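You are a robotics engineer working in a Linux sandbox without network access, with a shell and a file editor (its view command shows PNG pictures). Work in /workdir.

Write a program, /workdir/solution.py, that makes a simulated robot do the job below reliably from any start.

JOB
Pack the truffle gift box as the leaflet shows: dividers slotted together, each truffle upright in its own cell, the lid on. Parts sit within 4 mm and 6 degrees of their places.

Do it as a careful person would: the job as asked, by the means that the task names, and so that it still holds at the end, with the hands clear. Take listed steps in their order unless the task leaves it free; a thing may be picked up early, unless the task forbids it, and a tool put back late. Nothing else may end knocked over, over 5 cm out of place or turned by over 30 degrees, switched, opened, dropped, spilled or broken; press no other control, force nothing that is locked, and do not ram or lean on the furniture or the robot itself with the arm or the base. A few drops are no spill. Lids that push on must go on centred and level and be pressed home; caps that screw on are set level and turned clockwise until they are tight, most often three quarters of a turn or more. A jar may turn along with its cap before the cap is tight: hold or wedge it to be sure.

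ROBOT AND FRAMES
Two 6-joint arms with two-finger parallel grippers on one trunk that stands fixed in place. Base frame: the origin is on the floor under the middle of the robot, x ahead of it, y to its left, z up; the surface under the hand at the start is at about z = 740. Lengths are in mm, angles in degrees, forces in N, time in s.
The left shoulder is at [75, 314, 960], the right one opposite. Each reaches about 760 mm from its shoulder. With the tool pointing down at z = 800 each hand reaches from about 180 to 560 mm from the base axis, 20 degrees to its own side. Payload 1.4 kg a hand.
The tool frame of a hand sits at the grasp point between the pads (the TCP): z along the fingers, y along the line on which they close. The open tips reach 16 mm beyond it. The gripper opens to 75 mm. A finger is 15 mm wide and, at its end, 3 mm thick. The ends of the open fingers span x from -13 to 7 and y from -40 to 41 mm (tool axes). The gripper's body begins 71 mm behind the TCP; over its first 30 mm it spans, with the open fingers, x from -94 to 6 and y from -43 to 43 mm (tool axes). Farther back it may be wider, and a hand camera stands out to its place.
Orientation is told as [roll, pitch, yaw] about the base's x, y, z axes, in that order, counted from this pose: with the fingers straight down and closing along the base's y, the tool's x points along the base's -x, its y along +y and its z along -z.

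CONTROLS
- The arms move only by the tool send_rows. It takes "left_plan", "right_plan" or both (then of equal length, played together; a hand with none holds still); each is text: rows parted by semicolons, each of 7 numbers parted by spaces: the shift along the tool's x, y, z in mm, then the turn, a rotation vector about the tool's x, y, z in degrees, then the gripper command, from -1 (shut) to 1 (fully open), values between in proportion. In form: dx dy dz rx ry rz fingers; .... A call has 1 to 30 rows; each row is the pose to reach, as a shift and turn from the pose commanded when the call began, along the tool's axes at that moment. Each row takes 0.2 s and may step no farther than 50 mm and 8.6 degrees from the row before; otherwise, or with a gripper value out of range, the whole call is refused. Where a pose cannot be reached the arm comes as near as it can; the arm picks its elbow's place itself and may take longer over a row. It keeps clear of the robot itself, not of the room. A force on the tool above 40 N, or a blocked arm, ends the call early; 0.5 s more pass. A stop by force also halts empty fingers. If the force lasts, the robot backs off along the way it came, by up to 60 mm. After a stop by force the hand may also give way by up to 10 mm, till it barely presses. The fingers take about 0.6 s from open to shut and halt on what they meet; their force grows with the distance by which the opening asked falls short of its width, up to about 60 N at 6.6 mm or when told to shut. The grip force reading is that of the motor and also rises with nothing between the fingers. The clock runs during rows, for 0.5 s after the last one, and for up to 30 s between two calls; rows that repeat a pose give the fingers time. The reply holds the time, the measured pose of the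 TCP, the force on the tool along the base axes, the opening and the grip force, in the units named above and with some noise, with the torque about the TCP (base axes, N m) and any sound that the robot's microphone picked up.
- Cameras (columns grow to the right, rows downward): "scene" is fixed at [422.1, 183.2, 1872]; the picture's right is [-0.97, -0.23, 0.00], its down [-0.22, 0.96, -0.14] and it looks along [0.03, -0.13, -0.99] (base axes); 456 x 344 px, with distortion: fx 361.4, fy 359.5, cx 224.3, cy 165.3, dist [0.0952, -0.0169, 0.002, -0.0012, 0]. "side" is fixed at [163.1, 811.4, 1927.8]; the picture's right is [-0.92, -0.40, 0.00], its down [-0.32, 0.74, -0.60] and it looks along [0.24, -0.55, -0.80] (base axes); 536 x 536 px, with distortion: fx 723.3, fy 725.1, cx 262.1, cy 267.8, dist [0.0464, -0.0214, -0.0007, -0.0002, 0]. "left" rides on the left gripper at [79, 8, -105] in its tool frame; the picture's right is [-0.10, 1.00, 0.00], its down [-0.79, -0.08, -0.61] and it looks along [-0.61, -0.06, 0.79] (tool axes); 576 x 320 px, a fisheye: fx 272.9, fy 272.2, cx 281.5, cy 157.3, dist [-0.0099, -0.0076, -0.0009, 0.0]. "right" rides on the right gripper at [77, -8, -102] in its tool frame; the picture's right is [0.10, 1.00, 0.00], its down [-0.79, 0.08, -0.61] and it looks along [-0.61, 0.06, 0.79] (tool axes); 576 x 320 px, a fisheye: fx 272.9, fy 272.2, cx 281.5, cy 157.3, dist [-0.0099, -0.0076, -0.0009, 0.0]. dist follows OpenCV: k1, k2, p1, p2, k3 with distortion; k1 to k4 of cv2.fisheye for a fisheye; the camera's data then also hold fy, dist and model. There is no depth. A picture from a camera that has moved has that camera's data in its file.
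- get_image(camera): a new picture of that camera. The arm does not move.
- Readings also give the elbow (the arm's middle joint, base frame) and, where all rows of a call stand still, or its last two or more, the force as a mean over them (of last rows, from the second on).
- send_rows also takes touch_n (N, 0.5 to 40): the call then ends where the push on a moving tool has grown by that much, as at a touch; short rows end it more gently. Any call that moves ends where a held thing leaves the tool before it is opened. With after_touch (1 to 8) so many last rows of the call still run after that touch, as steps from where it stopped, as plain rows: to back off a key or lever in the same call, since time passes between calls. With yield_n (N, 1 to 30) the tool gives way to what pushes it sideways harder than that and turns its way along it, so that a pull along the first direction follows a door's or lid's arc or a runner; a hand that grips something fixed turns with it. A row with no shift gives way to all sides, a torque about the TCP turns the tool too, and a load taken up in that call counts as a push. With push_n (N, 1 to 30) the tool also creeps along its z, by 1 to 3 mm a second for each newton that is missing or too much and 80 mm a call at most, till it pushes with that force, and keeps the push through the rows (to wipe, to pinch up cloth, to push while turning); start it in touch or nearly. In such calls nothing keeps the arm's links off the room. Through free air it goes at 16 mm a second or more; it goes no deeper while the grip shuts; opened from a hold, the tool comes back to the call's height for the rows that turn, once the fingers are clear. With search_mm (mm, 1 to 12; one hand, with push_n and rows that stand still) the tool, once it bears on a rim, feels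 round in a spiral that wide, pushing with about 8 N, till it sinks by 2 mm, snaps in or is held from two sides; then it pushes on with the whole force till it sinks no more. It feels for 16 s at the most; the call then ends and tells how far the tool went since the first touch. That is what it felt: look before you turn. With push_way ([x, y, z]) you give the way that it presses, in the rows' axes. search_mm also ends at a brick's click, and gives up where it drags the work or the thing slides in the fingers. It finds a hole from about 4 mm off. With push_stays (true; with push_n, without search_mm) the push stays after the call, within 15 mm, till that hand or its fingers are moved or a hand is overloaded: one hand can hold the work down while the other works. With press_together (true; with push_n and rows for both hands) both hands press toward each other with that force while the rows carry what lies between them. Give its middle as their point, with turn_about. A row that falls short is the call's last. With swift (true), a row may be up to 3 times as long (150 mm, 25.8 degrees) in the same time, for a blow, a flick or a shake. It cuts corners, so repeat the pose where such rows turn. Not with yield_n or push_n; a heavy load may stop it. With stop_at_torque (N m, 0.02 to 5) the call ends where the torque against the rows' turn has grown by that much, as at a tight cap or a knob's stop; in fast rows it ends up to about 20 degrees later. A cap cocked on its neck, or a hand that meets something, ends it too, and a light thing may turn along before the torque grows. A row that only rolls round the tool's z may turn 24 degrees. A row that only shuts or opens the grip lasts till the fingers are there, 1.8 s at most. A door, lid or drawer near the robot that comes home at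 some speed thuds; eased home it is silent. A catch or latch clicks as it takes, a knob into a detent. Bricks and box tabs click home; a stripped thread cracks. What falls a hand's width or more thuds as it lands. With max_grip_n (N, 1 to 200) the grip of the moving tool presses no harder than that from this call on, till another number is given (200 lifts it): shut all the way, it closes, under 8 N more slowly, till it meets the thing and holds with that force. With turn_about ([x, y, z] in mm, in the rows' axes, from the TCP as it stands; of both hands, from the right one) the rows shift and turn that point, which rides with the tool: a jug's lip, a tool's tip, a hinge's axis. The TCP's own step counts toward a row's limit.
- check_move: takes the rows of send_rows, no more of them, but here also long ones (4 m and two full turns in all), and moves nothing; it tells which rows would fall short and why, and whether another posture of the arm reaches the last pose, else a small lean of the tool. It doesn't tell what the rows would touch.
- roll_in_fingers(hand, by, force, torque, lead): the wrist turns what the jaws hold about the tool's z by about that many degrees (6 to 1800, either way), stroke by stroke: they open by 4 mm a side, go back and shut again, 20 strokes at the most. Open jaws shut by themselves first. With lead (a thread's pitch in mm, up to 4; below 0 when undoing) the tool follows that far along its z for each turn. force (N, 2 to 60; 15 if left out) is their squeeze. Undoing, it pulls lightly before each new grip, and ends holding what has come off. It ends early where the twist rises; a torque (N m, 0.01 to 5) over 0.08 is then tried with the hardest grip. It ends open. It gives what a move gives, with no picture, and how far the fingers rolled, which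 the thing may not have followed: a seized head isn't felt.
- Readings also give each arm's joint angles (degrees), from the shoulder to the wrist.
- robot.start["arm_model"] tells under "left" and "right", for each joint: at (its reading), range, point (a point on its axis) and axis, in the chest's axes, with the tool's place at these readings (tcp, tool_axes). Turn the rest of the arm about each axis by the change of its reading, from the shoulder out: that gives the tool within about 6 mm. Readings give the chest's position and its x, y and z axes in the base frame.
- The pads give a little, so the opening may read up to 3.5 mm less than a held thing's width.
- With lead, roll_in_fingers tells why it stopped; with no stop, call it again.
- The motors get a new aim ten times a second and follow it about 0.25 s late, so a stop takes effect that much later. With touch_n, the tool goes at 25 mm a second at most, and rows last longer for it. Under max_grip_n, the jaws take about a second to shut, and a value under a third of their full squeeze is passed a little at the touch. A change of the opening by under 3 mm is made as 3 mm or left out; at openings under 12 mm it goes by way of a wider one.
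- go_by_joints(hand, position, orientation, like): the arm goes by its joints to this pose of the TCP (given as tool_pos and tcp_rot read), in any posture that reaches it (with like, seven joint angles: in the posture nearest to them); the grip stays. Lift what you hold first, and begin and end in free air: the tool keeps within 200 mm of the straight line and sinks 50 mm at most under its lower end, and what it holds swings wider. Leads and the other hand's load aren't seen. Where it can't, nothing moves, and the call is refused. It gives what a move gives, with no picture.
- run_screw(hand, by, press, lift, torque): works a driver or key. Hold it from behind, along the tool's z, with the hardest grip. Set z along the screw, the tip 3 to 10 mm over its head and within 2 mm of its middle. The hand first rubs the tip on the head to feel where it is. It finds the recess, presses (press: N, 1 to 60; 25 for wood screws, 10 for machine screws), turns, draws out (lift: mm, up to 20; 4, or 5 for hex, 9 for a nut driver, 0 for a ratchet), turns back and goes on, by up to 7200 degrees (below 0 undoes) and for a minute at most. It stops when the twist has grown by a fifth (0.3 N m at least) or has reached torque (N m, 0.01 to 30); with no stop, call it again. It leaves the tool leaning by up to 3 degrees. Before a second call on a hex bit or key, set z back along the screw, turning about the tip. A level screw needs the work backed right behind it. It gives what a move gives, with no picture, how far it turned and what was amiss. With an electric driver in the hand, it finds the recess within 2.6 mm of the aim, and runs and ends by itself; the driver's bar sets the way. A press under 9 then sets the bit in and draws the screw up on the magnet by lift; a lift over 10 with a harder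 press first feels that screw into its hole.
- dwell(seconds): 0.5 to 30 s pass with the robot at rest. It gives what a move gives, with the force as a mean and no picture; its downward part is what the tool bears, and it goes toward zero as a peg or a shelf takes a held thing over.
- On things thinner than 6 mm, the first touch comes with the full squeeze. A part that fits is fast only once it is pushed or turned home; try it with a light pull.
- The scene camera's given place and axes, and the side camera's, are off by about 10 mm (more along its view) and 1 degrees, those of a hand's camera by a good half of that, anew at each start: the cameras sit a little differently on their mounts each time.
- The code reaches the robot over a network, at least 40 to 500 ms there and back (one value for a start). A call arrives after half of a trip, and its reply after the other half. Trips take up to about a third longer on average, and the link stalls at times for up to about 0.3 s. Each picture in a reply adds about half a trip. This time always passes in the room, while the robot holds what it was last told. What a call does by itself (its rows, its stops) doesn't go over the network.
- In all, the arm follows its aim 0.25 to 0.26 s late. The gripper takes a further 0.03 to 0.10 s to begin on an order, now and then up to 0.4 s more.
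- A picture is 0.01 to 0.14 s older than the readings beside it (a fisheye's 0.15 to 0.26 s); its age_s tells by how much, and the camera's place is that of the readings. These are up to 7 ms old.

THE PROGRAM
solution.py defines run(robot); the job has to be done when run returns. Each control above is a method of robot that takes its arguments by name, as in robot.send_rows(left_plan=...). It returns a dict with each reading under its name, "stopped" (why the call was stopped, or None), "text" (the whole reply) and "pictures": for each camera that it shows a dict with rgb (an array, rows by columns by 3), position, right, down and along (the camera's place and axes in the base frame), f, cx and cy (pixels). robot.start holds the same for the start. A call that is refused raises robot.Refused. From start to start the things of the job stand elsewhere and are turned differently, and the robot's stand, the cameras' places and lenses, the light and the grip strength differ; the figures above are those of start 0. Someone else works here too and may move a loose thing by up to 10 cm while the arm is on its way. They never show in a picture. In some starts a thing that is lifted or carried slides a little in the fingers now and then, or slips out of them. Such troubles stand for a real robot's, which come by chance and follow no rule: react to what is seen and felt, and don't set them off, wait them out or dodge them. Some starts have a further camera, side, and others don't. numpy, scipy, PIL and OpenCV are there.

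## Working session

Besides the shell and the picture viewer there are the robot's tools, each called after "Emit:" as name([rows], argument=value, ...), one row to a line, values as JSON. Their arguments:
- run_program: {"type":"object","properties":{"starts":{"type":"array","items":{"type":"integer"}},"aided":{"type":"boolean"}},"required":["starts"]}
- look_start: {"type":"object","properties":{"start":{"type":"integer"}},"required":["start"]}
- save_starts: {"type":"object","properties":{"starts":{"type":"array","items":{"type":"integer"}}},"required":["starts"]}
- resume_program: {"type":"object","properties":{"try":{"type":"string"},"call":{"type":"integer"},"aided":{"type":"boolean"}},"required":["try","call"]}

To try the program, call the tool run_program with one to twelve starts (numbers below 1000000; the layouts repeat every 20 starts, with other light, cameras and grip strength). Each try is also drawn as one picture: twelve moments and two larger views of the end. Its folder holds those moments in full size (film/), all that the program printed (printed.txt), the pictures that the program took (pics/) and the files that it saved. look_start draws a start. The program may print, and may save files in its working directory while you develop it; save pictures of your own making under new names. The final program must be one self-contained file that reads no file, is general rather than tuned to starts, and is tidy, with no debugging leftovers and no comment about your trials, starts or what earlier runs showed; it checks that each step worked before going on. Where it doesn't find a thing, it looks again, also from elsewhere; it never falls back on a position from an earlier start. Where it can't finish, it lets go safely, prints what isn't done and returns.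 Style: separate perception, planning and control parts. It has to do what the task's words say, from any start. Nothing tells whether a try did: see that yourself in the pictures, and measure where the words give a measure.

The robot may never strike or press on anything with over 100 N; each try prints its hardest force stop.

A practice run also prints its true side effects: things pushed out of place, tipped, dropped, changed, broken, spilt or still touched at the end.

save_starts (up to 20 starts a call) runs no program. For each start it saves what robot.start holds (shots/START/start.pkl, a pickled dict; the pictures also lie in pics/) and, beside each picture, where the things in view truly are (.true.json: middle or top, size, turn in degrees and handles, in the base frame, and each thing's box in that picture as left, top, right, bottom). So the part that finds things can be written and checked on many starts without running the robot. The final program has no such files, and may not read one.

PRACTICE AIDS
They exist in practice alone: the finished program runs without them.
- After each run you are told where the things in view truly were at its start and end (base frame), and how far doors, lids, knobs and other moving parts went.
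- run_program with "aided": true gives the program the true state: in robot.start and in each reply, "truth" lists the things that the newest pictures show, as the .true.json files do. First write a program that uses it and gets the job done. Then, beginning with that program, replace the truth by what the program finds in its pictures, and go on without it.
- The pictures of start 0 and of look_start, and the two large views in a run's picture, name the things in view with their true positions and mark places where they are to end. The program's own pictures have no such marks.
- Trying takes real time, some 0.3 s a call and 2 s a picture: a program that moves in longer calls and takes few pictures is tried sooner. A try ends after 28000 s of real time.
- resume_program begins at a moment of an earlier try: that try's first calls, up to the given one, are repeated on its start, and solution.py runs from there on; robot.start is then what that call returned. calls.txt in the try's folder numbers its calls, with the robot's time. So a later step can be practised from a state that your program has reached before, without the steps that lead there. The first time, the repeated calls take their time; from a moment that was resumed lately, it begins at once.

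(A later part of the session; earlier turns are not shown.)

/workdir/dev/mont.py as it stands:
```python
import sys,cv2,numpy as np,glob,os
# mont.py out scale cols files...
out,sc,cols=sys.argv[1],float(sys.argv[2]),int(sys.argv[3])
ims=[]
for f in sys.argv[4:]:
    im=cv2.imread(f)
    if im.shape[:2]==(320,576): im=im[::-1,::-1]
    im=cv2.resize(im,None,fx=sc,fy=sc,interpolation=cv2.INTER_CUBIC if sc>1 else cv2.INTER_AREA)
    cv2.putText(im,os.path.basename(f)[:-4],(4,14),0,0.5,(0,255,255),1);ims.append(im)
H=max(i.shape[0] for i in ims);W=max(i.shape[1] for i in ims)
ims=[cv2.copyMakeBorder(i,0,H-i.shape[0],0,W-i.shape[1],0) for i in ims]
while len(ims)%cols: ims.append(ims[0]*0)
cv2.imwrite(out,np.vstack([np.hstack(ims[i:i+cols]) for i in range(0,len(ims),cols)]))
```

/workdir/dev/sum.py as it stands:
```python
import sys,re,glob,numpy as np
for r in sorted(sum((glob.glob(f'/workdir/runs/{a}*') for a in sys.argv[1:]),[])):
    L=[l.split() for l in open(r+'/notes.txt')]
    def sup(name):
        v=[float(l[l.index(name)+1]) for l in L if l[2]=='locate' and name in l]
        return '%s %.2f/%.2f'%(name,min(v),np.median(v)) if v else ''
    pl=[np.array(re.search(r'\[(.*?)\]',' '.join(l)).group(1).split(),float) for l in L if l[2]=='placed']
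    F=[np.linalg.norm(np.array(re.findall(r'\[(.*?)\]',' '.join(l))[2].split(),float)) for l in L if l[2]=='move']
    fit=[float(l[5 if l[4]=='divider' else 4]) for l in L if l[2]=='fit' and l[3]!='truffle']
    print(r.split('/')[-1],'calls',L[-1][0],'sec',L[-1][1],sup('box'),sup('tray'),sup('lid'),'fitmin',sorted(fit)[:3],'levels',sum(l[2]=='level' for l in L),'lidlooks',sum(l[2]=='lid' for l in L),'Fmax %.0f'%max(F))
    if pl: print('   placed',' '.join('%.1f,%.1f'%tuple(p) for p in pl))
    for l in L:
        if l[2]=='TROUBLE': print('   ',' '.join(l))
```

Emit:
run_program(starts=[104,105,106,107,109,110,111,112], aided=true)

```text
start 104: the program ran to its end; ended at 831 s after 529 calls; force stops 0; side effects: none; picture: runs/025_start104/film.png
truly, at the start (base frame, mm): gift box middle [569.0, 76.0, 759.0], turned -87.0 degrees; long divider middle [658.0, 350.0, 759.0], turned -90.0 degrees; long divider middle [698.0, 350.0, 759.0], turned -90.0 degrees; short divider middle [448.0, -275.0, 759.0], turned -90.0 degrees; short divider middle [483.0, -275.0, 759.0], turned -90.0 degrees; short divider middle [518.0, -275.0, 759.0], turned -90.0 degrees; carob truffle middle [468.0, 437.0, 763.0], turned -90.0 degrees; carob truffle middle [468.0, 379.0, 763.0], turned -90.0 degrees; carob truffle middle [468.0, 321.0, 763.0], turned -90.0 degrees; carob truffle middle [468.0, 263.0, 763.0], turned -90.0 degrees; coconut truffle middle [528.0, 437.0, 763.0], turned -90.0 degrees; coconut truffle middle [528.0, 379.0, 763.0], turned -90.0 degrees; coconut truffle middle [528.0, 321.0, 763.0], turned -90.0 degrees; coconut truffle middle [528.0, 263.0, 763.0], turned -90.0 degrees; raspberry truffle middle [588.0, 437.0, 763.0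], turned -90.0 degrees; raspberry truffle middle [588.0, 379.0, 763.0], turned -90.0 degrees
truly, at the end (base frame, mm): gift box middle [412.0, 21.0, 759.0], turned -86.0 degrees; long divider middle [433.0, 23.0, 756.0], turned -86.0 degrees; long divider middle [391.0, 21.0, 756.0], turned -86.0 degrees; short divider middle [412.0, 21.0, 756.0], turned -177.0 degrees; short divider middle [415.0, -21.0, 756.0], turned -175.0 degrees; short divider middle [409.0, 64.0, 756.0], turned -178.0 degrees; carob truffle middle [367.0, 82.0, 760.0], turned -116.0 degrees; carob truffle middle [376.0, -44.0, 760.0], turned -103.0 degrees; carob truffle middle [448.0, 89.0, 760.0], turned -92.0 degrees; carob truffle middle [458.0, -38.0, 760.0], turned -81.0 degrees; coconut truffle middle [370.0, 41.0, 760.0], turned -111.0 degrees; coconut truffle middle [455.0, 5.0, 760.0], turned -101.0 degrees; coconut truffle middle [407.0, 84.0, 760.0], turned 178.0 degrees; coconut truffle middle [416.0, -43.0, 760.0], turned -172.0 degrees; raspberry truffle middle [373.0, -1.0, 760.0], turned -102.0 degrees; raspberry truffle middle [452.0, 47.0, 760.0], turned -100.0 degrees

start 105: the program ran to its end; ended at 756 s after 483 calls; force stops 3, the hardest at 55 N; side effects: none; picture: runs/025_start105/film.png
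truly, at the start (base frame, mm): gift box middle [584.0, 2.0, 759.0], turned -65.0 degrees; long divider middle [649.0, 358.0, 759.0], turned -90.0 degrees; long divider middle [689.0, 358.0, 759.0], turned -90.0 degrees; short divider middle [448.0, -275.0, 759.0], turned -90.0 degrees; short divider middle [483.0, -275.0, 759.0], turned -90.0 degrees; short divider middle [518.0, -275.0, 759.0], turned -90.0 degrees; carob truffle middle [459.0, 446.0, 763.0], turned -90.0 degrees; carob truffle middle [459.0, 388.0, 763.0], turned -90.0 degrees; carob truffle middle [458.0, 330.0, 763.0], turned -90.0 degrees; carob truffle middle [458.0, 272.0, 763.0], turned -90.0 degrees; coconut truffle middle [519.0, 445.0, 763.0], turned -90.0 degrees; coconut truffle middle [519.0, 387.0, 763.0], turned -90.0 degrees; coconut truffle middle [518.0, 329.0, 763.0], turned -90.0 degrees; coconut truffle middle [518.0, 271.0, 763.0], turned -90.0 degrees; raspberry truffle middle [579.0, 445.0, 763.0], turned -90.0 degrees; raspberry truffle middle [579.0, 387.0, 763.0], turned -90.0 degrees
truly, at the end (base frame, mm): gift box middle [403.0, 15.0, 759.0], turned -91.0 degrees; long divider middle [423.0, 14.0, 756.0], turned -91.0 degrees; long divider middle [382.0, 15.0, 756.0], turned -91.0 degrees; short divider middle [403.0, 14.0, 756.0], turned 177.0 degrees; short divider middle [402.0, -28.0, 756.0], turned 179.0 degrees; short divider middle [403.0, 57.0, 756.0], turned 179.0 degrees; carob truffle middle [362.0, 78.0, 760.0], turned -121.0 degrees; carob truffle middle [360.0, -47.0, 760.0], turned -110.0 degrees; carob truffle middle [444.0, 78.0, 760.0], turned -101.0 degrees; carob truffle middle [443.0, -49.0, 760.0], turned -88.0 degrees; coconut truffle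 middle [360.0, 37.0, 760.0], turned -115.0 degrees; coconut truffle middle [444.0, -5.0, 760.0], turned -107.0 degrees; coconut truffle middle [404.0, 77.0, 760.0], turned 170.0 degrees; coconut truffle middle [403.0, -48.0, 760.0], turned -178.0 degrees; raspberry truffle middle [360.0, -5.0, 760.0], turned -112.0 degrees; raspberry truffle middle [443.0, 34.0, 760.0], turned -105.0 degrees
Trouble (place a carob): the left arm was stopped: stopped in row 2 (left hand): the force on the tool passed its limit at 55 N (the readings are from after the stop); the commanded pose is now the measured one
Trouble (place a carob): the left arm was stopped: stopped in row 2 (left hand): the force on the tool passed its limit at 51 N (the readings are from after the stop); the commanded pose is now the measured one
Trouble (place a carob): the left arm was stopped: stopped in row 2 (left hand): the force on the tool passed its limit at 52 N (the readings are from after the stop); the commanded pose is now the measured one

start 106: the program ran to its end; ended at 895 s after 544 calls; force stops 2, the hardest at 48 N; side effects: raspberry truffle is still touched; raspberry truffle is still touched; long divider is still touched; long divider is still touched; picture: runs/025_start106/film.png
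truly, at the start (base frame, mm): gift box middle [566.0, -10.0, 759.0], turned -113.0 degrees; long divider middle [658.0, 350.0, 759.0], turned -90.0 degrees; long divider middle [698.0, 350.0, 759.0], turned -90.0 degrees; short divider middle [448.0, -275.0, 759.0], turned -90.0 degrees; short divider middle [483.0, -275.0, 759.0], turned -90.0 degrees; short divider middle [518.0, -275.0, 759.0], turned -90.0 degrees; carob truffle middle [468.0, 437.0, 763.0], turned -90.0 degrees; carob truffle middle [468.0, 379.0, 763.0], turned -90.0 degrees; carob truffle middle [468.0, 321.0, 763.0], turned -90.0 degrees; carob truffle middle [468.0, 263.0, 763.0], turned -90.0 degrees; coconut truffle middle [528.0, 437.0, 763.0], turned -90.0 degrees; coconut truffle middle [528.0, 379.0, 763.0], turned -90.0 degrees; coconut truffle middle [528.0, 321.0, 763.0], turned -90.0 degrees; coconut truffle middle [528.0, 263.0, 763.0], turned -90.0 degrees; raspberry truffle middle [588.0, 437.0, 763.0], turned -90.0 degrees; raspberry truffle middle [588.0, 379.0, 763.0], turned -90.0 degrees
truly, at the end (base frame, mm): gift box middle [301.0, 302.0, 828.0], turned 1.0 degrees; long divider middle [300.0, 280.0, 825.0], turned 1.0 degrees; long divider middle [299.0, 323.0, 827.0], turned 1.0 degrees; short divider middle [300.0, 302.0, 826.0], turned -90.0 degrees; short divider middle [259.0, 301.0, 839.0], turned -90.0 degrees; short divider middle [340.0, 303.0, 812.0], turned -90.0 degrees; carob truffle middle [360.0, 344.0, 810.0], turned -36.0 degrees; carob truffle middle [241.0, 342.0, 851.0], turned -19.0 degrees; carob truffle middle [357.0, 264.0, 808.0], turned -11.0 degrees; carob truffle middle [242.0, 257.0, 847.0], turned 3.0 degrees; coconut truffle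 middle [319.0, 343.0, 824.0], turned -25.0 degrees; coconut truffle middle [281.0, 260.0, 834.0], turned -18.0 degrees; coconut truffle middle [358.0, 303.0, 809.0], turned -102.0 degrees; coconut truffle middle [242.0, 301.0, 849.0], turned -88.0 degrees; raspberry truffle middle [458.0, 435.0, 763.0], turned -92.0 degrees; raspberry truffle middle [456.0, 377.0, 763.0], turned -92.0 degrees
Trouble (place a long divider): the left arm doesn't get there
Trouble (place a long divider): the long divider isn't in the fingers
Trouble (place a long divider): lost sight of the box
Trouble (place a carob): lost sight of the carob
Trouble (place a raspberry): can't get at the raspberry
Trouble (place a raspberry): the left arm was stopped: stopped in row 3 (left hand): the force on the tool passed its limit at 48 N (the readings are from after the stop); the commanded pose is now the measured one
Trouble (place a raspberry): the left arm was stopped: stopped in row 3 (left hand): the force on the tool passed its limit at 42 N (the readings are from after the stop); the commanded pose is now the measured one
Trouble (place a raspberry): lost sight of the raspberry
Trouble (place a raspberry): can't get at the raspberry
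Not done from place a raspberry 8

start 107: the program ran to its end; ended at 849 s after 540 calls; force stops 3, the hardest at 56 N; side effects: none; picture: runs/025_start107/film.png
truly, at the start (base frame, mm): gift box middle [568.0, -18.0, 759.0], turned -79.0 degrees; long divider middle [658.0, 350.0, 759.0], turned -90.0 degrees; long divider middle [698.0, 350.0, 759.0], turned -90.0 degrees; short divider middle [448.0, -275.0, 759.0], turned -90.0 degrees; short divider middle [483.0, -275.0, 759.0], turned -90.0 degrees; short divider middle [518.0, -275.0, 759.0], turned -90.0 degrees; carob truffle middle [468.0, 437.0, 763.0], turned -90.0 degrees; carob truffle middle [468.0, 379.0, 763.0], turned -90.0 degrees; carob truffle middle [468.0, 321.0, 763.0], turned -90.0 degrees; carob truffle middle [468.0, 263.0, 763.0], turned -90.0 degrees; coconut truffle middle [528.0, 437.0, 763.0], turned -90.0 degrees; coconut truffle middle [528.0, 379.0, 763.0], turned -90.0 degrees; coconut truffle middle [528.0, 321.0, 763.0], turned -90.0 degrees; coconut truffle middle [528.0, 263.0, 763.0], turned -90.0 degrees; raspberry truffle middle [588.0, 437.0, 763.0], turned -90.0 degrees; raspberry truffle middle [588.0, 379.0, 763.0], turned -90.0 degrees
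truly, at the end (base frame, mm): gift box middle [413.0, 18.0, 759.0], turned -88.0 degrees; long divider middle [433.0, 18.0, 756.0], turned -88.0 degrees; long divider middle [392.0, 18.0, 756.0], turned -88.0 degrees; short divider middle [413.0, 18.0, 756.0], turned 179.0 degrees; short divider middle [414.0, -24.0, 756.0], turned 179.0 degrees; short divider middle [411.0, 60.0, 756.0], turned 180.0 degrees; carob truffle middle [371.0, 81.0, 760.0], turned -116.0 degrees; carob truffle middle [375.0, -45.0, 760.0], turned -107.0 degrees; carob truffle middle [453.0, 83.0, 760.0], turned -96.0 degrees; carob truffle middle [455.0, -43.0, 760.0], turned -84.0 degrees; coconut truffle middle [370.0, 39.0, 760.0], turned -111.0 degrees; coconut truffle middle [456.0, -1.0, 760.0], turned -103.0 degrees; coconut truffle middle [411.0, 81.0, 760.0], turned 176.0 degrees; coconut truffle middle [414.0, -44.0, 760.0], turned -174.0 degrees; raspberry truffle middle [370.0, -2.0, 760.0], turned -108.0 degrees; raspberry truffle middle [453.0, 41.0, 760.0], turned -102.0 degrees
Trouble (place a carob): the left arm was stopped: stopped in row 3 (left hand): the force on the tool passed its limit at 48 N (the readings are from after the stop); the commanded pose is now the measured one
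Trouble (place a carob): the left arm was stopped: stopped in row 2 (left hand): the force on the tool passed its limit at 56 N (the readings are from after the stop); the commanded pose is now the measured one
Trouble (put the lid on): the lid didn't stay on
Trouble (put the lid on): the left arm doesn't get there
Trouble (put the lid on): the left arm doesn't get there
Trouble (put the lid on): the left arm was stopped: stopped in row 19 (left hand): the force on the tool passed its limit at 45 N (the readings are from after the stop) (hand on the other arm); the commanded pose is now the measured one
Trouble (put the lid on): the right arm doesn't get there
Not done from put the lid on 1

start 109: the program ran to its end; ended at 642 s after 426 calls; force stops 0; side effects: none; picture: runs/025_start109/film.png
truly, at the start (base frame, mm): gift box middle [569.0, 27.0, 759.0], turned -61.0 degrees; long divider middle [658.0, 350.0, 759.0], turned -90.0 degrees; long divider middle [698.0, 350.0, 759.0], turned -90.0 degrees; short divider middle [448.0, -275.0, 759.0], turned -90.0 degrees; short divider middle [483.0, -275.0, 759.0], turned -90.0 degrees; short divider middle [518.0, -275.0, 759.0], turned -90.0 degrees; carob truffle middle [468.0, 437.0, 763.0], turned -90.0 degrees; carob truffle middle [468.0, 379.0, 763.0], turned -90.0 degrees; carob truffle middle [468.0, 321.0, 763.0], turned -90.0 degrees; carob truffle middle [468.0, 263.0, 763.0], turned -90.0 degrees; coconut truffle middle [528.0, 437.0, 763.0], turned -90.0 degrees; coconut truffle middle [528.0, 379.0, 763.0], turned -90.0 degrees; coconut truffle middle [528.0, 321.0, 763.0], turned -90.0 degrees; coconut truffle middle [528.0, 263.0, 763.0], turned -90.0 degrees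; raspberry truffle middle [588.0, 437.0, 763.0], turned -90.0 degrees; raspberry truffle middle [588.0, 379.0, 763.0], turned -90.0 degrees
truly, at the end (base frame, mm): gift box middle [414.0, 28.0, 759.0], turned -86.0 degrees; long divider middle [442.0, 35.0, 764.0], turned -83.0 degrees; long divider middle [394.0, 26.0, 756.0], turned -86.0 degrees; short divider middle [430.0, -268.0, 749.0], turned -90.0 degrees; short divider middle [483.0, -275.0, 759.0], turned -90.0 degrees; short divider middle [518.0, -275.0, 759.0], turned -90.0 degrees; carob truffle middle [356.0, 438.0, 763.0], turned -91.0 degrees; carob truffle middle [354.0, 380.0, 763.0], turned -91.0 degrees; carob truffle middle [353.0, 322.0, 763.0], turned -91.0 degrees; carob truffle middle [353.0, 264.0, 763.0], turned -91.0 degrees; coconut truffle middle [416.0, 437.0, 763.0], turned -91.0 degrees; coconut truffle middle [414.0, 379.0, 763.0], turned -91.0 degrees; coconut truffle middle [413.0, 321.0, 763.0], turned -91.0 degrees; coconut truffle middle [412.0, 263.0, 763.0], turned -91.0 degrees; raspberry truffle middle [476.0, 435.0, 763.0], turned -91.0 degrees; raspberry truffle middle [474.0, 377.0, 763.0], turned -91.0 degrees
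Trouble (place a short divider): the short divider doesn't go home
Trouble (place a short divider): the short divider doesn't go home
Trouble (place a short divider): the short divider doesn't go home
Trouble (place a short divider): the short divider doesn't go home
Trouble (place a short divider): the short divider doesn't go home
Not done from place a short divider 19

start 110: the program ran to its end; ended at 198 s after 121 calls; force stops 0; side effects: none; picture: runs/025_start110/film.png
truly, at the start (base frame, mm): gift box middle [564.0, 57.0, 759.0], turned -99.0 degrees; long divider middle [658.0, 350.0, 759.0], turned -90.0 degrees; long divider middle [698.0, 350.0, 759.0], turned -90.0 degrees; short divider middle [448.0, -275.0, 759.0], turned -90.0 degrees; short divider middle [483.0, -275.0, 759.0], turned -90.0 degrees; short divider middle [518.0, -275.0, 759.0], turned -90.0 degrees; carob truffle middle [468.0, 437.0, 763.0], turned -90.0 degrees; carob truffle middle [468.0, 379.0, 763.0], turned -90.0 degrees; carob truffle middle [468.0, 321.0, 763.0], turned -90.0 degrees; carob truffle middle [468.0, 263.0, 763.0], turned -90.0 degrees; coconut truffle middle [528.0, 437.0, 763.0], turned -90.0 degrees; coconut truffle middle [528.0, 379.0, 763.0], turned -90.0 degrees; coconut truffle middle [528.0, 321.0, 763.0], turned -90.0 degrees; coconut truffle middle [528.0, 263.0, 763.0], turned -90.0 degrees; raspberry truffle middle [588.0, 437.0, 763.0], turned -90.0 degrees; raspberry truffle middle [588.0, 379.0, 763.0], turned -90.0 degrees
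truly, at the end (base frame, mm): gift box middle [559.0, 347.0, 784.0], turned -91.0 degrees; long divider middle [537.0, 348.0, 789.0], turned -91.0 degrees; long divider middle [583.0, 347.0, 759.0], turned -91.0 degrees; short divider middle [448.0, -275.0, 759.0], turned -90.0 degrees; short divider middle [483.0, -275.0, 759.0], turned -90.0 degrees; short divider middle [518.0, -275.0, 759.0], turned -90.0 degrees; carob truffle middle [355.0, 438.0, 763.0], turned -91.0 degrees; carob truffle middle [354.0, 380.0, 763.0], turned -91.0 degrees; carob truffle middle [353.0, 322.0, 763.0], turned -91.0 degrees; carob truffle middle [352.0, 263.0, 763.0], turned -91.0 degrees; coconut truffle middle [415.0, 437.0, 763.0], turned -91.0 degrees; coconut truffle middle [414.0, 379.0, 763.0], turned -91.0 degrees; coconut truffle middle [413.0, 321.0, 763.0], turned -91.0 degrees; coconut truffle middle [412.0, 262.0, 763.0], turned -91.0 degrees; raspberry truffle middle [475.0, 435.0, 763.0], turned -91.0 degrees; raspberry truffle middle [474.0, 377.0, 763.0], turned -91.0 degrees
Trouble (place a long divider): lost sight of the box
Trouble (place a long divider): the right arm doesn't get there
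Trouble (place a long divider): the right arm doesn't get there
Trouble (place a long divider): the left arm doesn't get there
Trouble (place a long divider): the right arm doesn't get there
Not done from place a long divider 21

start 111: the program ran to its end; ended at 889 s after 485 calls; force stops 0; side effects: none; picture: runs/025_start111/film.png
truly, at the start (base frame, mm): gift box middle [564.0, -16.0, 759.0], turned -63.0 degrees; long divider middle [658.0, 350.0, 759.0], turned -90.0 degrees; long divider middle [698.0, 350.0, 759.0], turned -90.0 degrees; short divider middle [448.0, -275.0, 759.0], turned -90.0 degrees; short divider middle [483.0, -275.0, 759.0], turned -90.0 degrees; short divider middle [518.0, -275.0, 759.0], turned -90.0 degrees; carob truffle middle [468.0, 437.0, 763.0], turned -90.0 degrees; carob truffle middle [468.0, 379.0, 763.0], turned -90.0 degrees; carob truffle middle [468.0, 321.0, 763.0], turned -90.0 degrees; carob truffle middle [468.0, 263.0, 763.0], turned -90.0 degrees; coconut truffle middle [528.0, 437.0, 763.0], turned -90.0 degrees; coconut truffle middle [528.0, 379.0, 763.0], turned -90.0 degrees; coconut truffle middle [528.0, 321.0, 763.0], turned -90.0 degrees; coconut truffle middle [528.0, 263.0, 763.0], turned -90.0 degrees; raspberry truffle middle [588.0, 437.0, 763.0], turned -90.0 degrees; raspberry truffle middle [588.0, 379.0, 763.0], turned -90.0 degrees
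truly, at the end (base frame, mm): gift box middle [410.0, 17.0, 759.0], turned -87.0 degrees; long divider middle [431.0, 18.0, 756.0], turned -87.0 degrees; long divider middle [389.0, 16.0, 756.0], turned -87.0 degrees; short divider middle [410.0, 17.0, 756.0], turned -179.0 degrees; short divider middle [412.0, -26.0, 756.0], turned -179.0 degrees; short divider middle [408.0, 59.0, 756.0], turned -177.0 degrees; carob truffle middle [365.0, 79.0, 760.0], turned -114.0 degrees; carob truffle middle [371.0, -47.0, 760.0], turned -104.0 degrees; carob truffle middle [449.0, 83.0, 760.0], turned -92.0 degrees; carob truffle middle [454.0, -45.0, 760.0], turned -82.0 degrees; coconut truffle middle [368.0, 38.0, 760.0], turned -109.0 degrees; coconut truffle middle [453.0, -1.0, 760.0], turned -101.0 degrees; coconut truffle middle [406.0, 80.0, 760.0], turned 178.0 degrees; coconut truffle middle [413.0, -46.0, 760.0], turned -173.0 degrees; raspberry truffle middle [449.0, 40.0, 760.0], turned -103.0 degrees; raspberry truffle middle [410.0, 39.0, 760.0], turned 170.0 degrees
Trouble (place a coconut): can't get at the coconut
Trouble (place a coconut): the left arm doesn't get there

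start 112: the program ran to its end; ended at 615 s after 381 calls; force stops 0; side effects: short divider is still touched; short divider is still touched; picture: runs/025_start112/film.png
truly, at the start (base frame, mm): gift box middle [570.0, 30.0, 759.0], turned -72.0 degrees; long divider middle [658.0, 350.0, 759.0], turned -90.0 degrees; long divider middle [698.0, 350.0, 759.0], turned -90.0 degrees; short divider middle [448.0, -275.0, 759.0], turned -90.0 degrees; short divider middle [483.0, -275.0, 759.0], turned -90.0 degrees; short divider middle [518.0, -275.0, 759.0], turned -90.0 degrees; carob truffle middle [468.0, 437.0, 763.0], turned -90.0 degrees; carob truffle middle [468.0, 379.0, 763.0], turned -90.0 degrees; carob truffle middle [468.0, 321.0, 763.0], turned -90.0 degrees; carob truffle middle [468.0, 263.0, 763.0], turned -90.0 degrees; coconut truffle middle [528.0, 437.0, 763.0], turned -90.0 degrees; coconut truffle middle [528.0, 379.0, 763.0], turned -90.0 degrees; coconut truffle middle [528.0, 321.0, 763.0], turned -90.0 degrees; coconut truffle middle [528.0, 263.0, 763.0], turned -90.0 degrees; raspberry truffle middle [588.0, 437.0, 763.0], turned -90.0 degrees; raspberry truffle middle [588.0, 379.0, 763.0], turned -90.0 degrees
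truly, at the end (base frame, mm): gift box middle [329.0, 262.0, 759.0], turned -111.0 degrees; long divider middle [263.0, 350.0, 850.0], turned -94.0 degrees; long divider middle [225.0, 335.0, 866.0], turned -93.0 degrees; short divider middle [245.0, 342.0, 862.0], turned -160.0 degrees; short divider middle [243.0, 285.0, 868.0], turned 156.0 degrees; short divider middle [247.0, 384.0, 861.0], turned -160.0 degrees; carob truffle middle [313.0, 340.0, 760.0], turned -142.0 degrees; carob truffle middle [267.0, 229.0, 760.0], turned -132.0 degrees; carob truffle middle [390.0, 311.0, 760.0], turned -116.0 degrees; carob truffle middle [346.0, 198.0, 760.0], turned -107.0 degrees; coconut truffle middle [435.0, 546.0, 763.0], turned -109.0 degrees; coconut truffle middle [364.0, 235.0, 760.0], turned -128.0 degrees; coconut truffle middle [351.0, 325.0, 760.0], turned 152.0 degrees; coconut truffle middle [307.0, 210.0, 760.0], turned 162.0 degrees; raspberry truffle middle [492.0, 526.0, 763.0], turned -109.0 degrees; raspberry truffle middle [473.0, 471.0, 763.0], turned -109.0 degrees
Trouble (place a coconut): lost sight of the left tray
Trouble (place a coconut): can't find the box
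Trouble (place a coconut): can't find the box
Trouble (place a coconut): can't find the box
Trouble (place a coconut): can't find the box
Not done from place a coconut 9
```

```bash
cd /workdir; python dev/sum.py 025 | cut -c1-190
```

```text
025_start104 calls 529 sec 1363 box 0.44/0.83 tray 0.82/0.94 lid 0.90/0.90 fitmin [0.54, 0.55, 0.55] levels 5 lidlooks 13 Fmax 19
   placed -0.9,0.5 -1.6,0.8 1.0,0.5 0.7,1.0 0.4,-0.3 0.0,-0.2 -2.8,0.8 -0.9,1.6 1.3,1.1 -0.0,-1.3 2.2,0.3 -0.8,1.7 1.1,1.0
025_start105 calls 483 sec 1229 box 0.71/0.88 tray 0.83/0.98 lid 0.90/0.90 fitmin [0.6, 0.62, 0.68] levels 5 lidlooks 5 Fmax 34
   placed -1.2,0.5 -1.8,0.9 0.1,0.3 1.7,2.6 -0.2,0.0 -0.3,1.0 0.2,0.1 -1.2,2.0 -1.1,0.9 -0.3,1.0 -0.1,1.7 -1.8,-0.7 -0.4,0.3
    251 632 TROUBLE place a carob the left arm was stopped: stopped in row 2 (left hand): the force on the tool passed its limit at 55 N (the readings are from after the stop); the commanded
    260 657 TROUBLE place a carob the left arm was stopped: stopped in row 2 (left hand): the force on the tool passed its limit at 51 N (the readings are from after the stop); the commanded
    269 682 TROUBLE place a carob the left arm was stopped: stopped in row 2 (left hand): the force on the tool passed its limit at 52 N (the readings are from after the stop); the commanded
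025_start106 calls 544 sec 1525 box 0.27/0.81 tray 0.78/0.96  fitmin [0.24, 0.36, 0.36] levels 5 lidlooks 0 Fmax 33
   placed -1.1,0.2 1.2,-0.1 4.2,-1.0 -4.0,-1.1 -0.7,0.1 -1.6,-0.3 0.9,0.3 -2.8,0.3 0.9,0.4 -0.9,2.0 2.4,-5.8 2.1,5.3
    94 217 TROUBLE place a long divider the left arm doesn't get there
    96 221 TROUBLE place a long divider the long divider isn't in the fingers
    116 273 TROUBLE place a long divider lost sight of the box
    292 756 TROUBLE place a carob lost sight of the carob
    461 1208 TROUBLE place a raspberry can't get at the raspberry
    512 1381 TROUBLE place a raspberry the left arm was stopped: stopped in row 3 (left hand): the force on the tool passed its limit at 48 N (the readings are from after the stop); the comm
    523 1425 TROUBLE place a raspberry the left arm was stopped: stopped in row 3 (left hand): the force on the tool passed its limit at 42 N (the readings are from after the stop); the comm
    529 1447 TROUBLE place a raspberry lost sight of the raspberry
    541 1495 TROUBLE place a raspberry can't get at the raspberry
025_start107 calls 540 sec 1422 box 0.66/0.83 tray 0.78/0.98 lid 0.86/0.89 fitmin [0.65, 0.66, 0.68] levels 5 lidlooks 5 Fmax 33
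   placed -2.0,-0.3 -2.8,1.6 -0.3,0.4 2.7,0.7 1.7,2.4 -1.2,-0.8 -0.1,0.5 0.9,-0.0 0.4,0.8 -1.0,-0.6 0.2,0.5 -1.4,0.5 -1.1,2.0 1.3,0.4
    231 569 TROUBLE place a carob the left arm was stopped: stopped in row 3 (left hand): the force on the tool passed its limit at 48 N (the readings are from after the stop); the commanded
    304 746 TROUBLE place a carob the left arm was stopped: stopped in row 2 (left hand): the force on the tool passed its limit at 56 N (the readings are from after the stop); the commanded
    508 1285 TROUBLE put the lid on the lid didn't stay on
    523 1341 TROUBLE put the lid on the left arm doesn't get there
    524 1348 TROUBLE put the lid on the left arm doesn't get there
    530 1385 TROUBLE put the lid on the left arm was stopped: stopped in row 19 (left hand): the force on the tool passed its limit at 45 N (the readings are from after the stop) (hand on th
    533 1398 TROUBLE put the lid on the right arm doesn't get there
025_start109 calls 426 sec 1338 box 0.60/0.72 tray 0.78/0.94  fitmin [0.74, 0.78, 0.8] levels 22 lidlooks 0 Fmax 29
    181 452 TROUBLE place a short divider the short divider doesn't go home
    243 672 TROUBLE place a short divider the short divider doesn't go home
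    297 855 TROUBLE place a short divider the short divider doesn't go home
    359 1072 TROUBLE place a short divider the short divider doesn't go home
    419 1312 TROUBLE place a short divider the short divider doesn't go home
025_start110 calls 121 sec 312 box 0.38/0.90 tray 0.88/0.91  fitmin [0.64, 0.7, 0.91] levels 2 lidlooks 0 Fmax 30
    101 228 TROUBLE place a long divider lost sight of the box
    105 249 TROUBLE place a long divider the right arm doesn't get there
    107 257 TROUBLE place a long divider the right arm doesn't get there
    108 259 TROUBLE place a long divider the left arm doesn't get there
    113 280 TROUBLE place a long divider the right arm doesn't get there
025_start111 calls 485 sec 1405 box 0.71/0.86 tray 0.79/0.97 lid 0.90/0.92 fitmin [0.25, 0.57, 0.6] levels 5 lidlooks 6 Fmax 39
   placed -0.3,-1.0 -0.9,0.8 0.4,-0.2 -0.8,1.0 -1.9,-2.2 -0.0,-0.1 -0.2,-2.2 -0.3,0.8 0.2,1.2 -0.4,0.3 -0.5,0.2 2.5,2.3 -2.0,-1.8 0.2,0.4
    281 775 TROUBLE place a coconut can't get at the coconut
    282 781 TROUBLE place a coconut the left arm doesn't get there
025_start112 calls 381 sec 1214 box 0.27/0.82 tray 0.38/0.89  fitmin [0.36, 0.63, 0.7] levels 5 lidlooks 0 Fmax 10
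   placed -1.0,-0.8 -2.0,1.6 1.2,-0.2 -0.3,0.4 1.8,1.4 -0.8,-0.8 0.8,0.9
    315 787 TROUBLE place a coconut lost sight of the left tray
    330 866 TROUBLE place a coconut can't find the box
    346 965 TROUBLE place a coconut can't find the box
    362 1074 TROUBLE place a coconut can't find the box
    378 1198 TROUBLE place a coconut can't find the box
```

```bash
cd /workdir; cat > dev/n.sh <<'EOF'
# n.sh run from to : compact notes
awk -v a=$2 -v b=$3 '$1>=a && $1<=b' /workdir/runs/$1/notes.txt | grep -v -e " peak " -e " colour " -e checkpoint | sed -E 's/^ *([0-9]+) +[0-9]+ /\1 /; s/\[ +/[/g; s/ +\]/]/g; s/  +/ /g; s/ None$//; s/([0-9]\.[0-9])[0-9]([] ])/\1\2/g' | cut -c1-${4:-170}
EOF
sh dev/n.sh 025_start110 84 108; echo; sh dev/n.sh 025_start106 76 118
```

```text
84 move left [375.5 33.2 837.3] [-0.4 0.4 0.9 -0.0 -0.3 -0.3] [-2.4 1.2 0.7] 1.50
85 locate left box 0.8 [0.4 -0.3 0.0 0.3 -0.2 -0.2]
85 card 0.7 60.6 78.66
86 move left [374.3 35.4 775.3] [-1.6 1.5 5.9 0.2 0.0 -0.1] [-0.1 -1.2 8.8] 1.50
87 locate left box 0.9 [-1.4 2.0 -0.1 0.6 0.1 0.1]
87 level [-0. -0. 0.3 0.0 -0.4 -0.] [(384, 15, 756, -67, 0)]
88 move left [375.1 34.3 804.9] [-0.9 0.6 -1.2 0.0 -0. -0.0] [1.5 -1.1 -1.5] 1.50
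89 locate left box 0.8 [-1.5 2.3 -0.1 -0.6 -0.0 0.1]
90 move left [381.5 34.2 803.8] [-1.1 0.2 -0.3 0.1 0.6 0.5] [0.6 -0.6 -1.1] 1.50
91 locate left box 0.9 [-0.3 -0.9 -0.2 -0.0 0.1 -0.0]
91 offset [-0.6 -2.1 -0.2 -0.5 0.3 0.8] [(405, 12, 759, -91, 0)] [(382, 13, 784, -90, 1)]
92 move left [382.4 33.2 804.5] [-2.2 -0.2 0.3 0.1 0.8 0.3] [3.1 -2.5 -0.6] 1.50
93 locate left box 0.9 [-0.2 0.1 -0.0 0.2 0.0 0.2]
93 offset [0.2 -1.4 0.3 -0.4 0.0 -0.1] [(405, 12, 759, -91, 0)] [(383, 12, 784, -91, 1)]
94 move left [384.1 33.8 804.6] [-1.7 0.1 0.5 0.1 0.6 0.2] [2.9 -3. -1.4] 1.50
95 locate left box 0.9 [0.1 -0.3 0.0 -0.0 -0.0 -0.0]
95 offset [0.0 0.2 0.3 0.2 -0.0 -0.2] [(405, 12, 759, -91, 0)] [(384, 12, 784, -91, 0)]
96 move left [384.6 34.1 793.5] [-1.1 0.4 5.7 0.4 -0.0 0.1] [0. -0.7 5.5] 1.50
97 move left [384.4 34.9 787.4] [-1.3 1.2 16.6 0.7 0.0 0.1] [-2.9 -1.5 24.7] 1.50
98 locate left box 0.9 [2.5 -0.2 0.3 3.8 -0.1 -0.5]
98 offset [0.8 0.9 14.9 1.3 0.4 -0.6] [(405, 12, 759, -91, 0)] [(385, 12, 769, -91, 6)]
99 move left [383.4 33.9 834.1] [-0.3 0.3 -2. 0.3 0.1 -0.1] [0.5 0.2 -3.6] 1.50
100 move left [374.9 30.9 836.6] [-0.0 -1.0 0.4 0.0 -0.1 -0.2] [-3.1 3.3 -1.9] 1.50
101 locate left box 0.3 [13.5 -24.7 24.7 -1.6 -0.1 -0.7]
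101 TROUBLE place a long divider lost sight of the box
102 move left [278.2 310.2 870.8] [-1.7 0.2 0.8 0.1 0.3 0.3] [3.7 0.9 -1.9] 1.50
103 card 5.7 29.2 64.02
105 move right [292.2 255.2 847.9] [7.4 -34.7 -1.6 -5.3 1.3 -4.7] [-0.7 -20.6 9.4] 73.80
105 TROUBLE place a long divider the right arm doesn't get there
106 card 2.0 46.8 69.57
107 move right [310.3 -284.9 825.] [30.5 24.8 -45.3 4.4 -1.3 3.1] [-1.5 -0.5 1.6] 74.50
107 TROUBLE place a long divider the right arm doesn't get there
108 move left [269.2 279.5 874.9] [-10.6 -30.3 5.4 -8.3 2.3 2.3] [2.7 1.1 -1.9] 1.50
108 TROUBLE place a long divider the left arm doesn't get there

76 locate left box 0.9 [-0.5 0.8 -0.6 -0.0 0.1 0.0]
76 offset [-0.1 0.1 0.3 -0.4 0.1 1.1] [(409, 9, 759, -87, 0)] [(389, 8, 783, -86, 1)]
77 move left [390.6 40.6 799.4] [-1.2 -0.0 0.3 -0.3 0.3 0.4] [-0.7 -0.1 -0.9] 1.60
78 locate left box 0.9 [0.0 -0.5 0.0 0.3 -0.0 0.0]
78 offset [-0.0 -0.7 0.3 -0.0 -0.3 -0.0] [(409, 9, 759, -87, 0)] [(388, 8, 783, -87, 1)]
79 move left [390.8 40.4 786.6] [-1.0 -0.2 3.5 -0.3 0.3 0.4] [-2.8 2.7 0.2] 1.60
80 move left [391.0 40.4 771.9] [-0.8 -0.2 5.8 -0.2 0.1 0.3] [1.3 -2.2 4.8] 1.60
81 locate left box 0.9 [0.4 0.0 0.1 0.9 0.0 0.]
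81 offset [0.6 -0.3 1.2 0.2 -0.1 -0.3] [(409, 9, 759, -87, 0)] [(388, 8, 756, -88, 0)]
82 move left [390.7 40.4 771.2] [-1.1 -0.2 5.1 -0.1 0. 0.1] [-2. 0.4 1.1] 15.60
83 move left [390.6 40.0 818.0] [-1.2 -0.6 2.0 -0.1 0.1 -0.0] [-0.4 -0.1 -1.3] 15.60
83 step place a long divider
84 move left [571.1 370.9 824.5] [-2.4 -2.1 2.5 -0.2 -0.1 0.3] [8.5 0.3 -1.] 15.60
85 locate left left tray 0.9 [-9.0 1.1 0.1 10.1 -0.0 -2.4]
85 fit long divider 0.9 [-0.2 0.2 0.1 0.5]
86 move left [566.6 372.9 795.3] [1.9 -2.4 4.3 0.1 -0.3 -0.2] [-3. -0.9 8.1] 15.50
87 locate left left tray 0.9 [10.7 1.2 0.1 -8.1 0.2 2.1]
87 fit long divider 0.9 [0.2 2.5 0.0 -1.2]
88 move left [567.6 374.0 784.1] [-10.2 -1.7 7.8 0.1 2.7 -0.2] [1.8 -2.6 16.7] 15.20
89 move left [570.3 375.0 784.1] [-7.5 -0.7 7.6 0.0 1.6 0.4] [-6.1 -5.5 23.4] 15.00
90 move left [568.9 375.7 780.2] [-8.9 -0.0 3.7 0.1 1.7 0.5] [-10.1 -6.6 30.3] 14.60
91 move left [570.3 375.9 779.6] [-7.5 0.1 3.1 0.0 1.8 0.5] [-6.1 -6.5 31.1] 14.60
92 move left [577.2 376.2 779.0] [6.8 0.3 -1. 0.0 -1.6 -0.0] [-9.2 -6.3 30.4] 0.00
93 move left [578.7 376.5 784.3] [8.3 0.6 -7.8 -0.1 -2.2 -0.0] [-9.3 -5.4 21.6] 0.00
94 move left [592.9 381.9 811.5] [25.9 5.8 -26.3 -0.4 -7.4 -1.1] [0.8 -0.2 -1.4] 0.40
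94 TROUBLE place a long divider the left arm doesn't get there
95 move left [282.8 309.8 869.1] [2.8 -0.1 -0.9 -0.1 -0.4 -0.4] [1.1 0.3 -0.4] 0.40
96 card -8.0 9.6 3.68
96 TROUBLE place a long divider the long divider isn't in the fingers
97 move left [281.6 309.4 869.1] [-1. -0.0 -0.2 0.0 0.0 -0.0] [2.6 0.3 -0.7] 16.40
99 move left [350.2 65.8 850.1] [-0.6 1. 0.2 0.2 0.1 0.5] [-1.5 1.3 0.1] 75.00
100 locate left box 0.9 [0.9 -0.0 0.4 2.0 -0.1 0.3]
101 move left [365.5 394.5 867.8] [1.5 -2.1 -2.2 0.4 -0.3 0.4] [-3. -1. -0.7] 75.00
102 locate left left tray 0.9 [-4.0 -3.9 0.0 -0.1 0.1 -0.1]
103 move left [331.6 339.9 869.8] [-0.8 0.4 -0.1 -0.3 0.1 -0.4] [3.8 0.4 -0.1] 75.00
104 locate left left tray 0.7 [1.6 -1.4 -0.0 -0.4 0.0 -0.2]
105 move left [375.8 293.2 871.7] [0.3 -0.4 1.7 -0.1 -0.1 -0.2] [-3.6 0.8 -0.5] 75.00
106 locate left left tray 0.9 [-0.3 -0.0 -0.2 -0.0 0.2 0.1]
106 bar 0.8 [115.2 0.4 8.] 90.0 153.80
106 fit long divider 0.8 [-2.1 1.6 -0.0 -10.4]
106 fit truffle 0.8 [-0.0 -0.4 0. 0.]
106 fit truffle 0.8 [-0.0 0.2 0. 0.]
106 fit truffle 0.8 [-0.1 -0.6 0. 0.]
106 fit truffle 0.9 [-0.1 1.0 0. 0.]
106 fit truffle 0.9 [-2.1 -0.5 0. 0.]
106 fit truffle 0.9 [0.2 0.2 0. -0.]
106 fit truffle 0.9 [0.2 0.3 0. -0.]
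106 fit truffle 0.9 [-2.1 -1.4 0. -0.]
106 fit truffle 0.8 [-2.1 -0.1 0. -0.]
106 fit truffle 0.9 [0.4 -0.3 0. 0.]
106 fit truffle 0.9 [0.4 1.0 0. -0.]
106 fit truffle 0.9 [0.5 1.7 0. -0.]
106 fit truffle 0.4 [-0.5 0.5 0. -0.]
106 survey [('lon', 571, 348), ('car', 337, 276), ('car', 341, 334), ('car', 348, 450), ('car', 345, 392), ('coc', 409, 446), ('ras', 461, 326), ('coc', 401, 330), ('coc'
107 move left [570.0 372.9 822.4] [-2.2 0.4 0.5 0.1 0.1 0.3] [1.3 -0.4 0.3] 15.00
108 locate left left tray 0.9 [2.5 5.2 -0.0 0.6 -0.7 -0.1]
108 fit long divider 0.9 [-0.8 1.0 0.1 -1.0]
109 move left [574.3 378.1 794.0] [-1.8 -0.1 3.0 -0.3 -0.2 0.1] [-4.1 -1.4 0.6] 15.00
110 locate left left tray 0.9 [2. 1.1 0.2 -1.7 0.0 0.5]
110 fit long divider 0.9 [-0.6 0.1 -0.0 -0.0]
111 move left [577.6 380.1 777.2] [-0.7 -0.2 0.3 -0.0 0.2 0.0] [0.9 -0.3 0.5] 15.00
112 move left [579.1 380.3 776.4] [1.1 0.0 -0.7 0.2 -0.3 -0.1] [-7.3 -0.3 1.7] 1.60
113 move left [579.1 380.3 786.2] [1.1 0.0 -2.8 0.1 0.2 -0.0] [7.3 -0.4 -1.9] 1.60
114 move left [574.0 380.0 830.3] [-1.3 -0.1 -3.1 0.1 0.1 -0.1] [5.2 0. -1.5] 1.60
115 move left [422.2 48.7 835.0] [-1.6 11.2 1.5 3.0 0.5 0.0] [-6.5 8.3 -0.3] 1.60
116 locate left box 0.2 [-124.2 6.8 -20.0 3.8 -0.9 0.4]
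116 TROUBLE place a long divider lost sight of the box
117 move left [282.9 303.7 850.7] [2.9 -6.3 -19.5 -2.7 -0.3 -0.0] [2.4 0.1 -1.5] 1.60
118 card 4.0 43.3 70.42
```

```bash
cd /workdir; python dev/mont.py /tmp/a.png 0.6 2 runs/025_start110/fit_087*locate* runs/025_start110/fit_095*locate* runs/025_start110/fit_098*locate* runs/025_start110/fit_101*locate* runs/025_start106/fit_085*locate* runs/025_start106/fit_116*locate*; sh dev/n.sh 025_start110 58 83 | grep -v "fit "
```

```text
58 move left [535.5 353.3 810.9] [1.3 2.4 -2.0 0.4 -0.2 -0.4] [2. 0.4 -2.1] 17.70
59 locate left left tray 0.9 [3.3 1.4 -1.4 -0.0 0.3 -0.1]
59 pulled [469.3 353.1 740.] -1.6 [(543, 347, 759, -91, 0), (583, 347, 759, -91, 0)]
60 move left [544.5 377.8 822.8] [1.0 0.6 0.8 0.3 -0.3 0.3] [-5.6 -0.4 0.5] 13.70
61 locate left left tray 0.8 [-0.5 -1. -0.2 0.7 -0. -0.0]
62 move left [543.1 371.5 791.6] [0.3 -0.7 0.6 -0.0 -0.0 -0.0] [-0.3 0.1 1.] 13.70
63 locate left left tray 0.8 [0.2 -0.7 -0.0 0.4 -0.0 -0.1]
64 move left [542.2 370.4 776.9] [-0.8 -0.5 -0.0 -0.1 0.4 -0.1] [-2.9 0.1 1.4] 13.70
65 move left [542.9 370.0 776.4] [0.2 -0.6 -0.5 0.0 0.0 -0.2] [-4.4 0.8 0.1] 1.60
66 move left [542.7 370.3 785.0] [0.0 -0.3 -3.9 0.0 0.1 -0.1] [-0.3 0.3 -2.4] 1.60
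67 move left [542.1 369.1 829.7] [-0.5 -1.5 -4.2 0.0 0.2 -0.2] [-1.1 -0.7 -1.2] 1.60
68 move left [380.6 33.0 836.9] [2.0 0.0 2.9 -0.3 -0.2 -0.0] [-3.6 3.1 -0.2] 1.50
69 locate left box 0.8 [1.5 4.1 -0.9 -0.3 -0.2 -0.3]
69 card -2.0 61.3 82.38
70 move left [374.9 34.5 775.5] [-0.6 1.3 8.6 0.1 0.0 0.4] [-0.8 -0.3 13.4] 1.50
71 locate left box 0.9 [-1.2 1.7 -0.1 0.9 0.1 0.0]
71 level [0.0 -0. -2.3 -0.0 -0.2 0.] [(385, 14, 756, -66, 0)]
72 move left [376.9 32.8 805.0] [1.3 -0.2 -1.3 -0.1 -0.0 0.3] [1. -0.7 -2.6] 1.50
73 locate left box 0.8 [-1.4 1.5 -0.1 -1.4 0.1 0.1]
74 move left [381. 33.7 804.6] [-1.8 0.4 0.2 0.0 0.2 0.4] [-1. 0.8 -1.] 1.50
75 locate left box 0.8 [-0.4 -0.6 -0.1 0. 0.1 0.0]
75 offset [-0.7 -2.2 0.1 -0.2 0.3 0.5] [(405, 12, 759, -91, 0)] [(382, 12, 784, -90, 0)]
76 move left [382.9 34.1 804.5] [-2.1 1.5 0.4 0.2 0.3 0.2] [0. 0.4 -1.5] 1.50
77 locate left box 0.9 [0.9 -0.8 0.2 -0.0 0.0 0.0]
77 offset [-0.2 -1.5 0.2 -0.1 0.1 -0.3] [(405, 12, 759, -91, 0)] [(382, 12, 784, -91, 0)]
78 move left [383.4 33.4 803.9] [-3.0 1.0 0.2 0.2 0.2 -0.1] [2.2 -2.6 -1.6] 1.50
79 locate left box 0.9 [-0.0 0.2 -0.0 0.2 -0.0 0.0]
79 offset [0.0 -0.8 -0.4 0.0 0.0 -0.3] [(405, 12, 759, -91, 0)] [(383, 11, 784, -91, 0)]
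80 move left [384.4 34.3 804.1] [-2.8 1.9 -0.2 0.1 0.1 -0.2] [-0.4 0. 0.] 1.50
81 locate left box 0.9 [0.8 -0.7 0.2 0.0 0.0 -0.0]
81 offset [-0.0 -0.6 -0.3 0.0 -0. -0.3] [(405, 12, 759, -91, 0)] [(383, 12, 784, -91, 0)]
82 move left [385.5 33.9 794.5] [-1.7 1.5 5.7 0.2 -0.0 -0.2] [-0.5 -0.5 6.5] 1.50
83 move left [383.8 34.5 833.8] [-0.8 0.1 -2.5 0.2 -0.0 -0.3] [0.9 -0.4 -2.] 1.50
```

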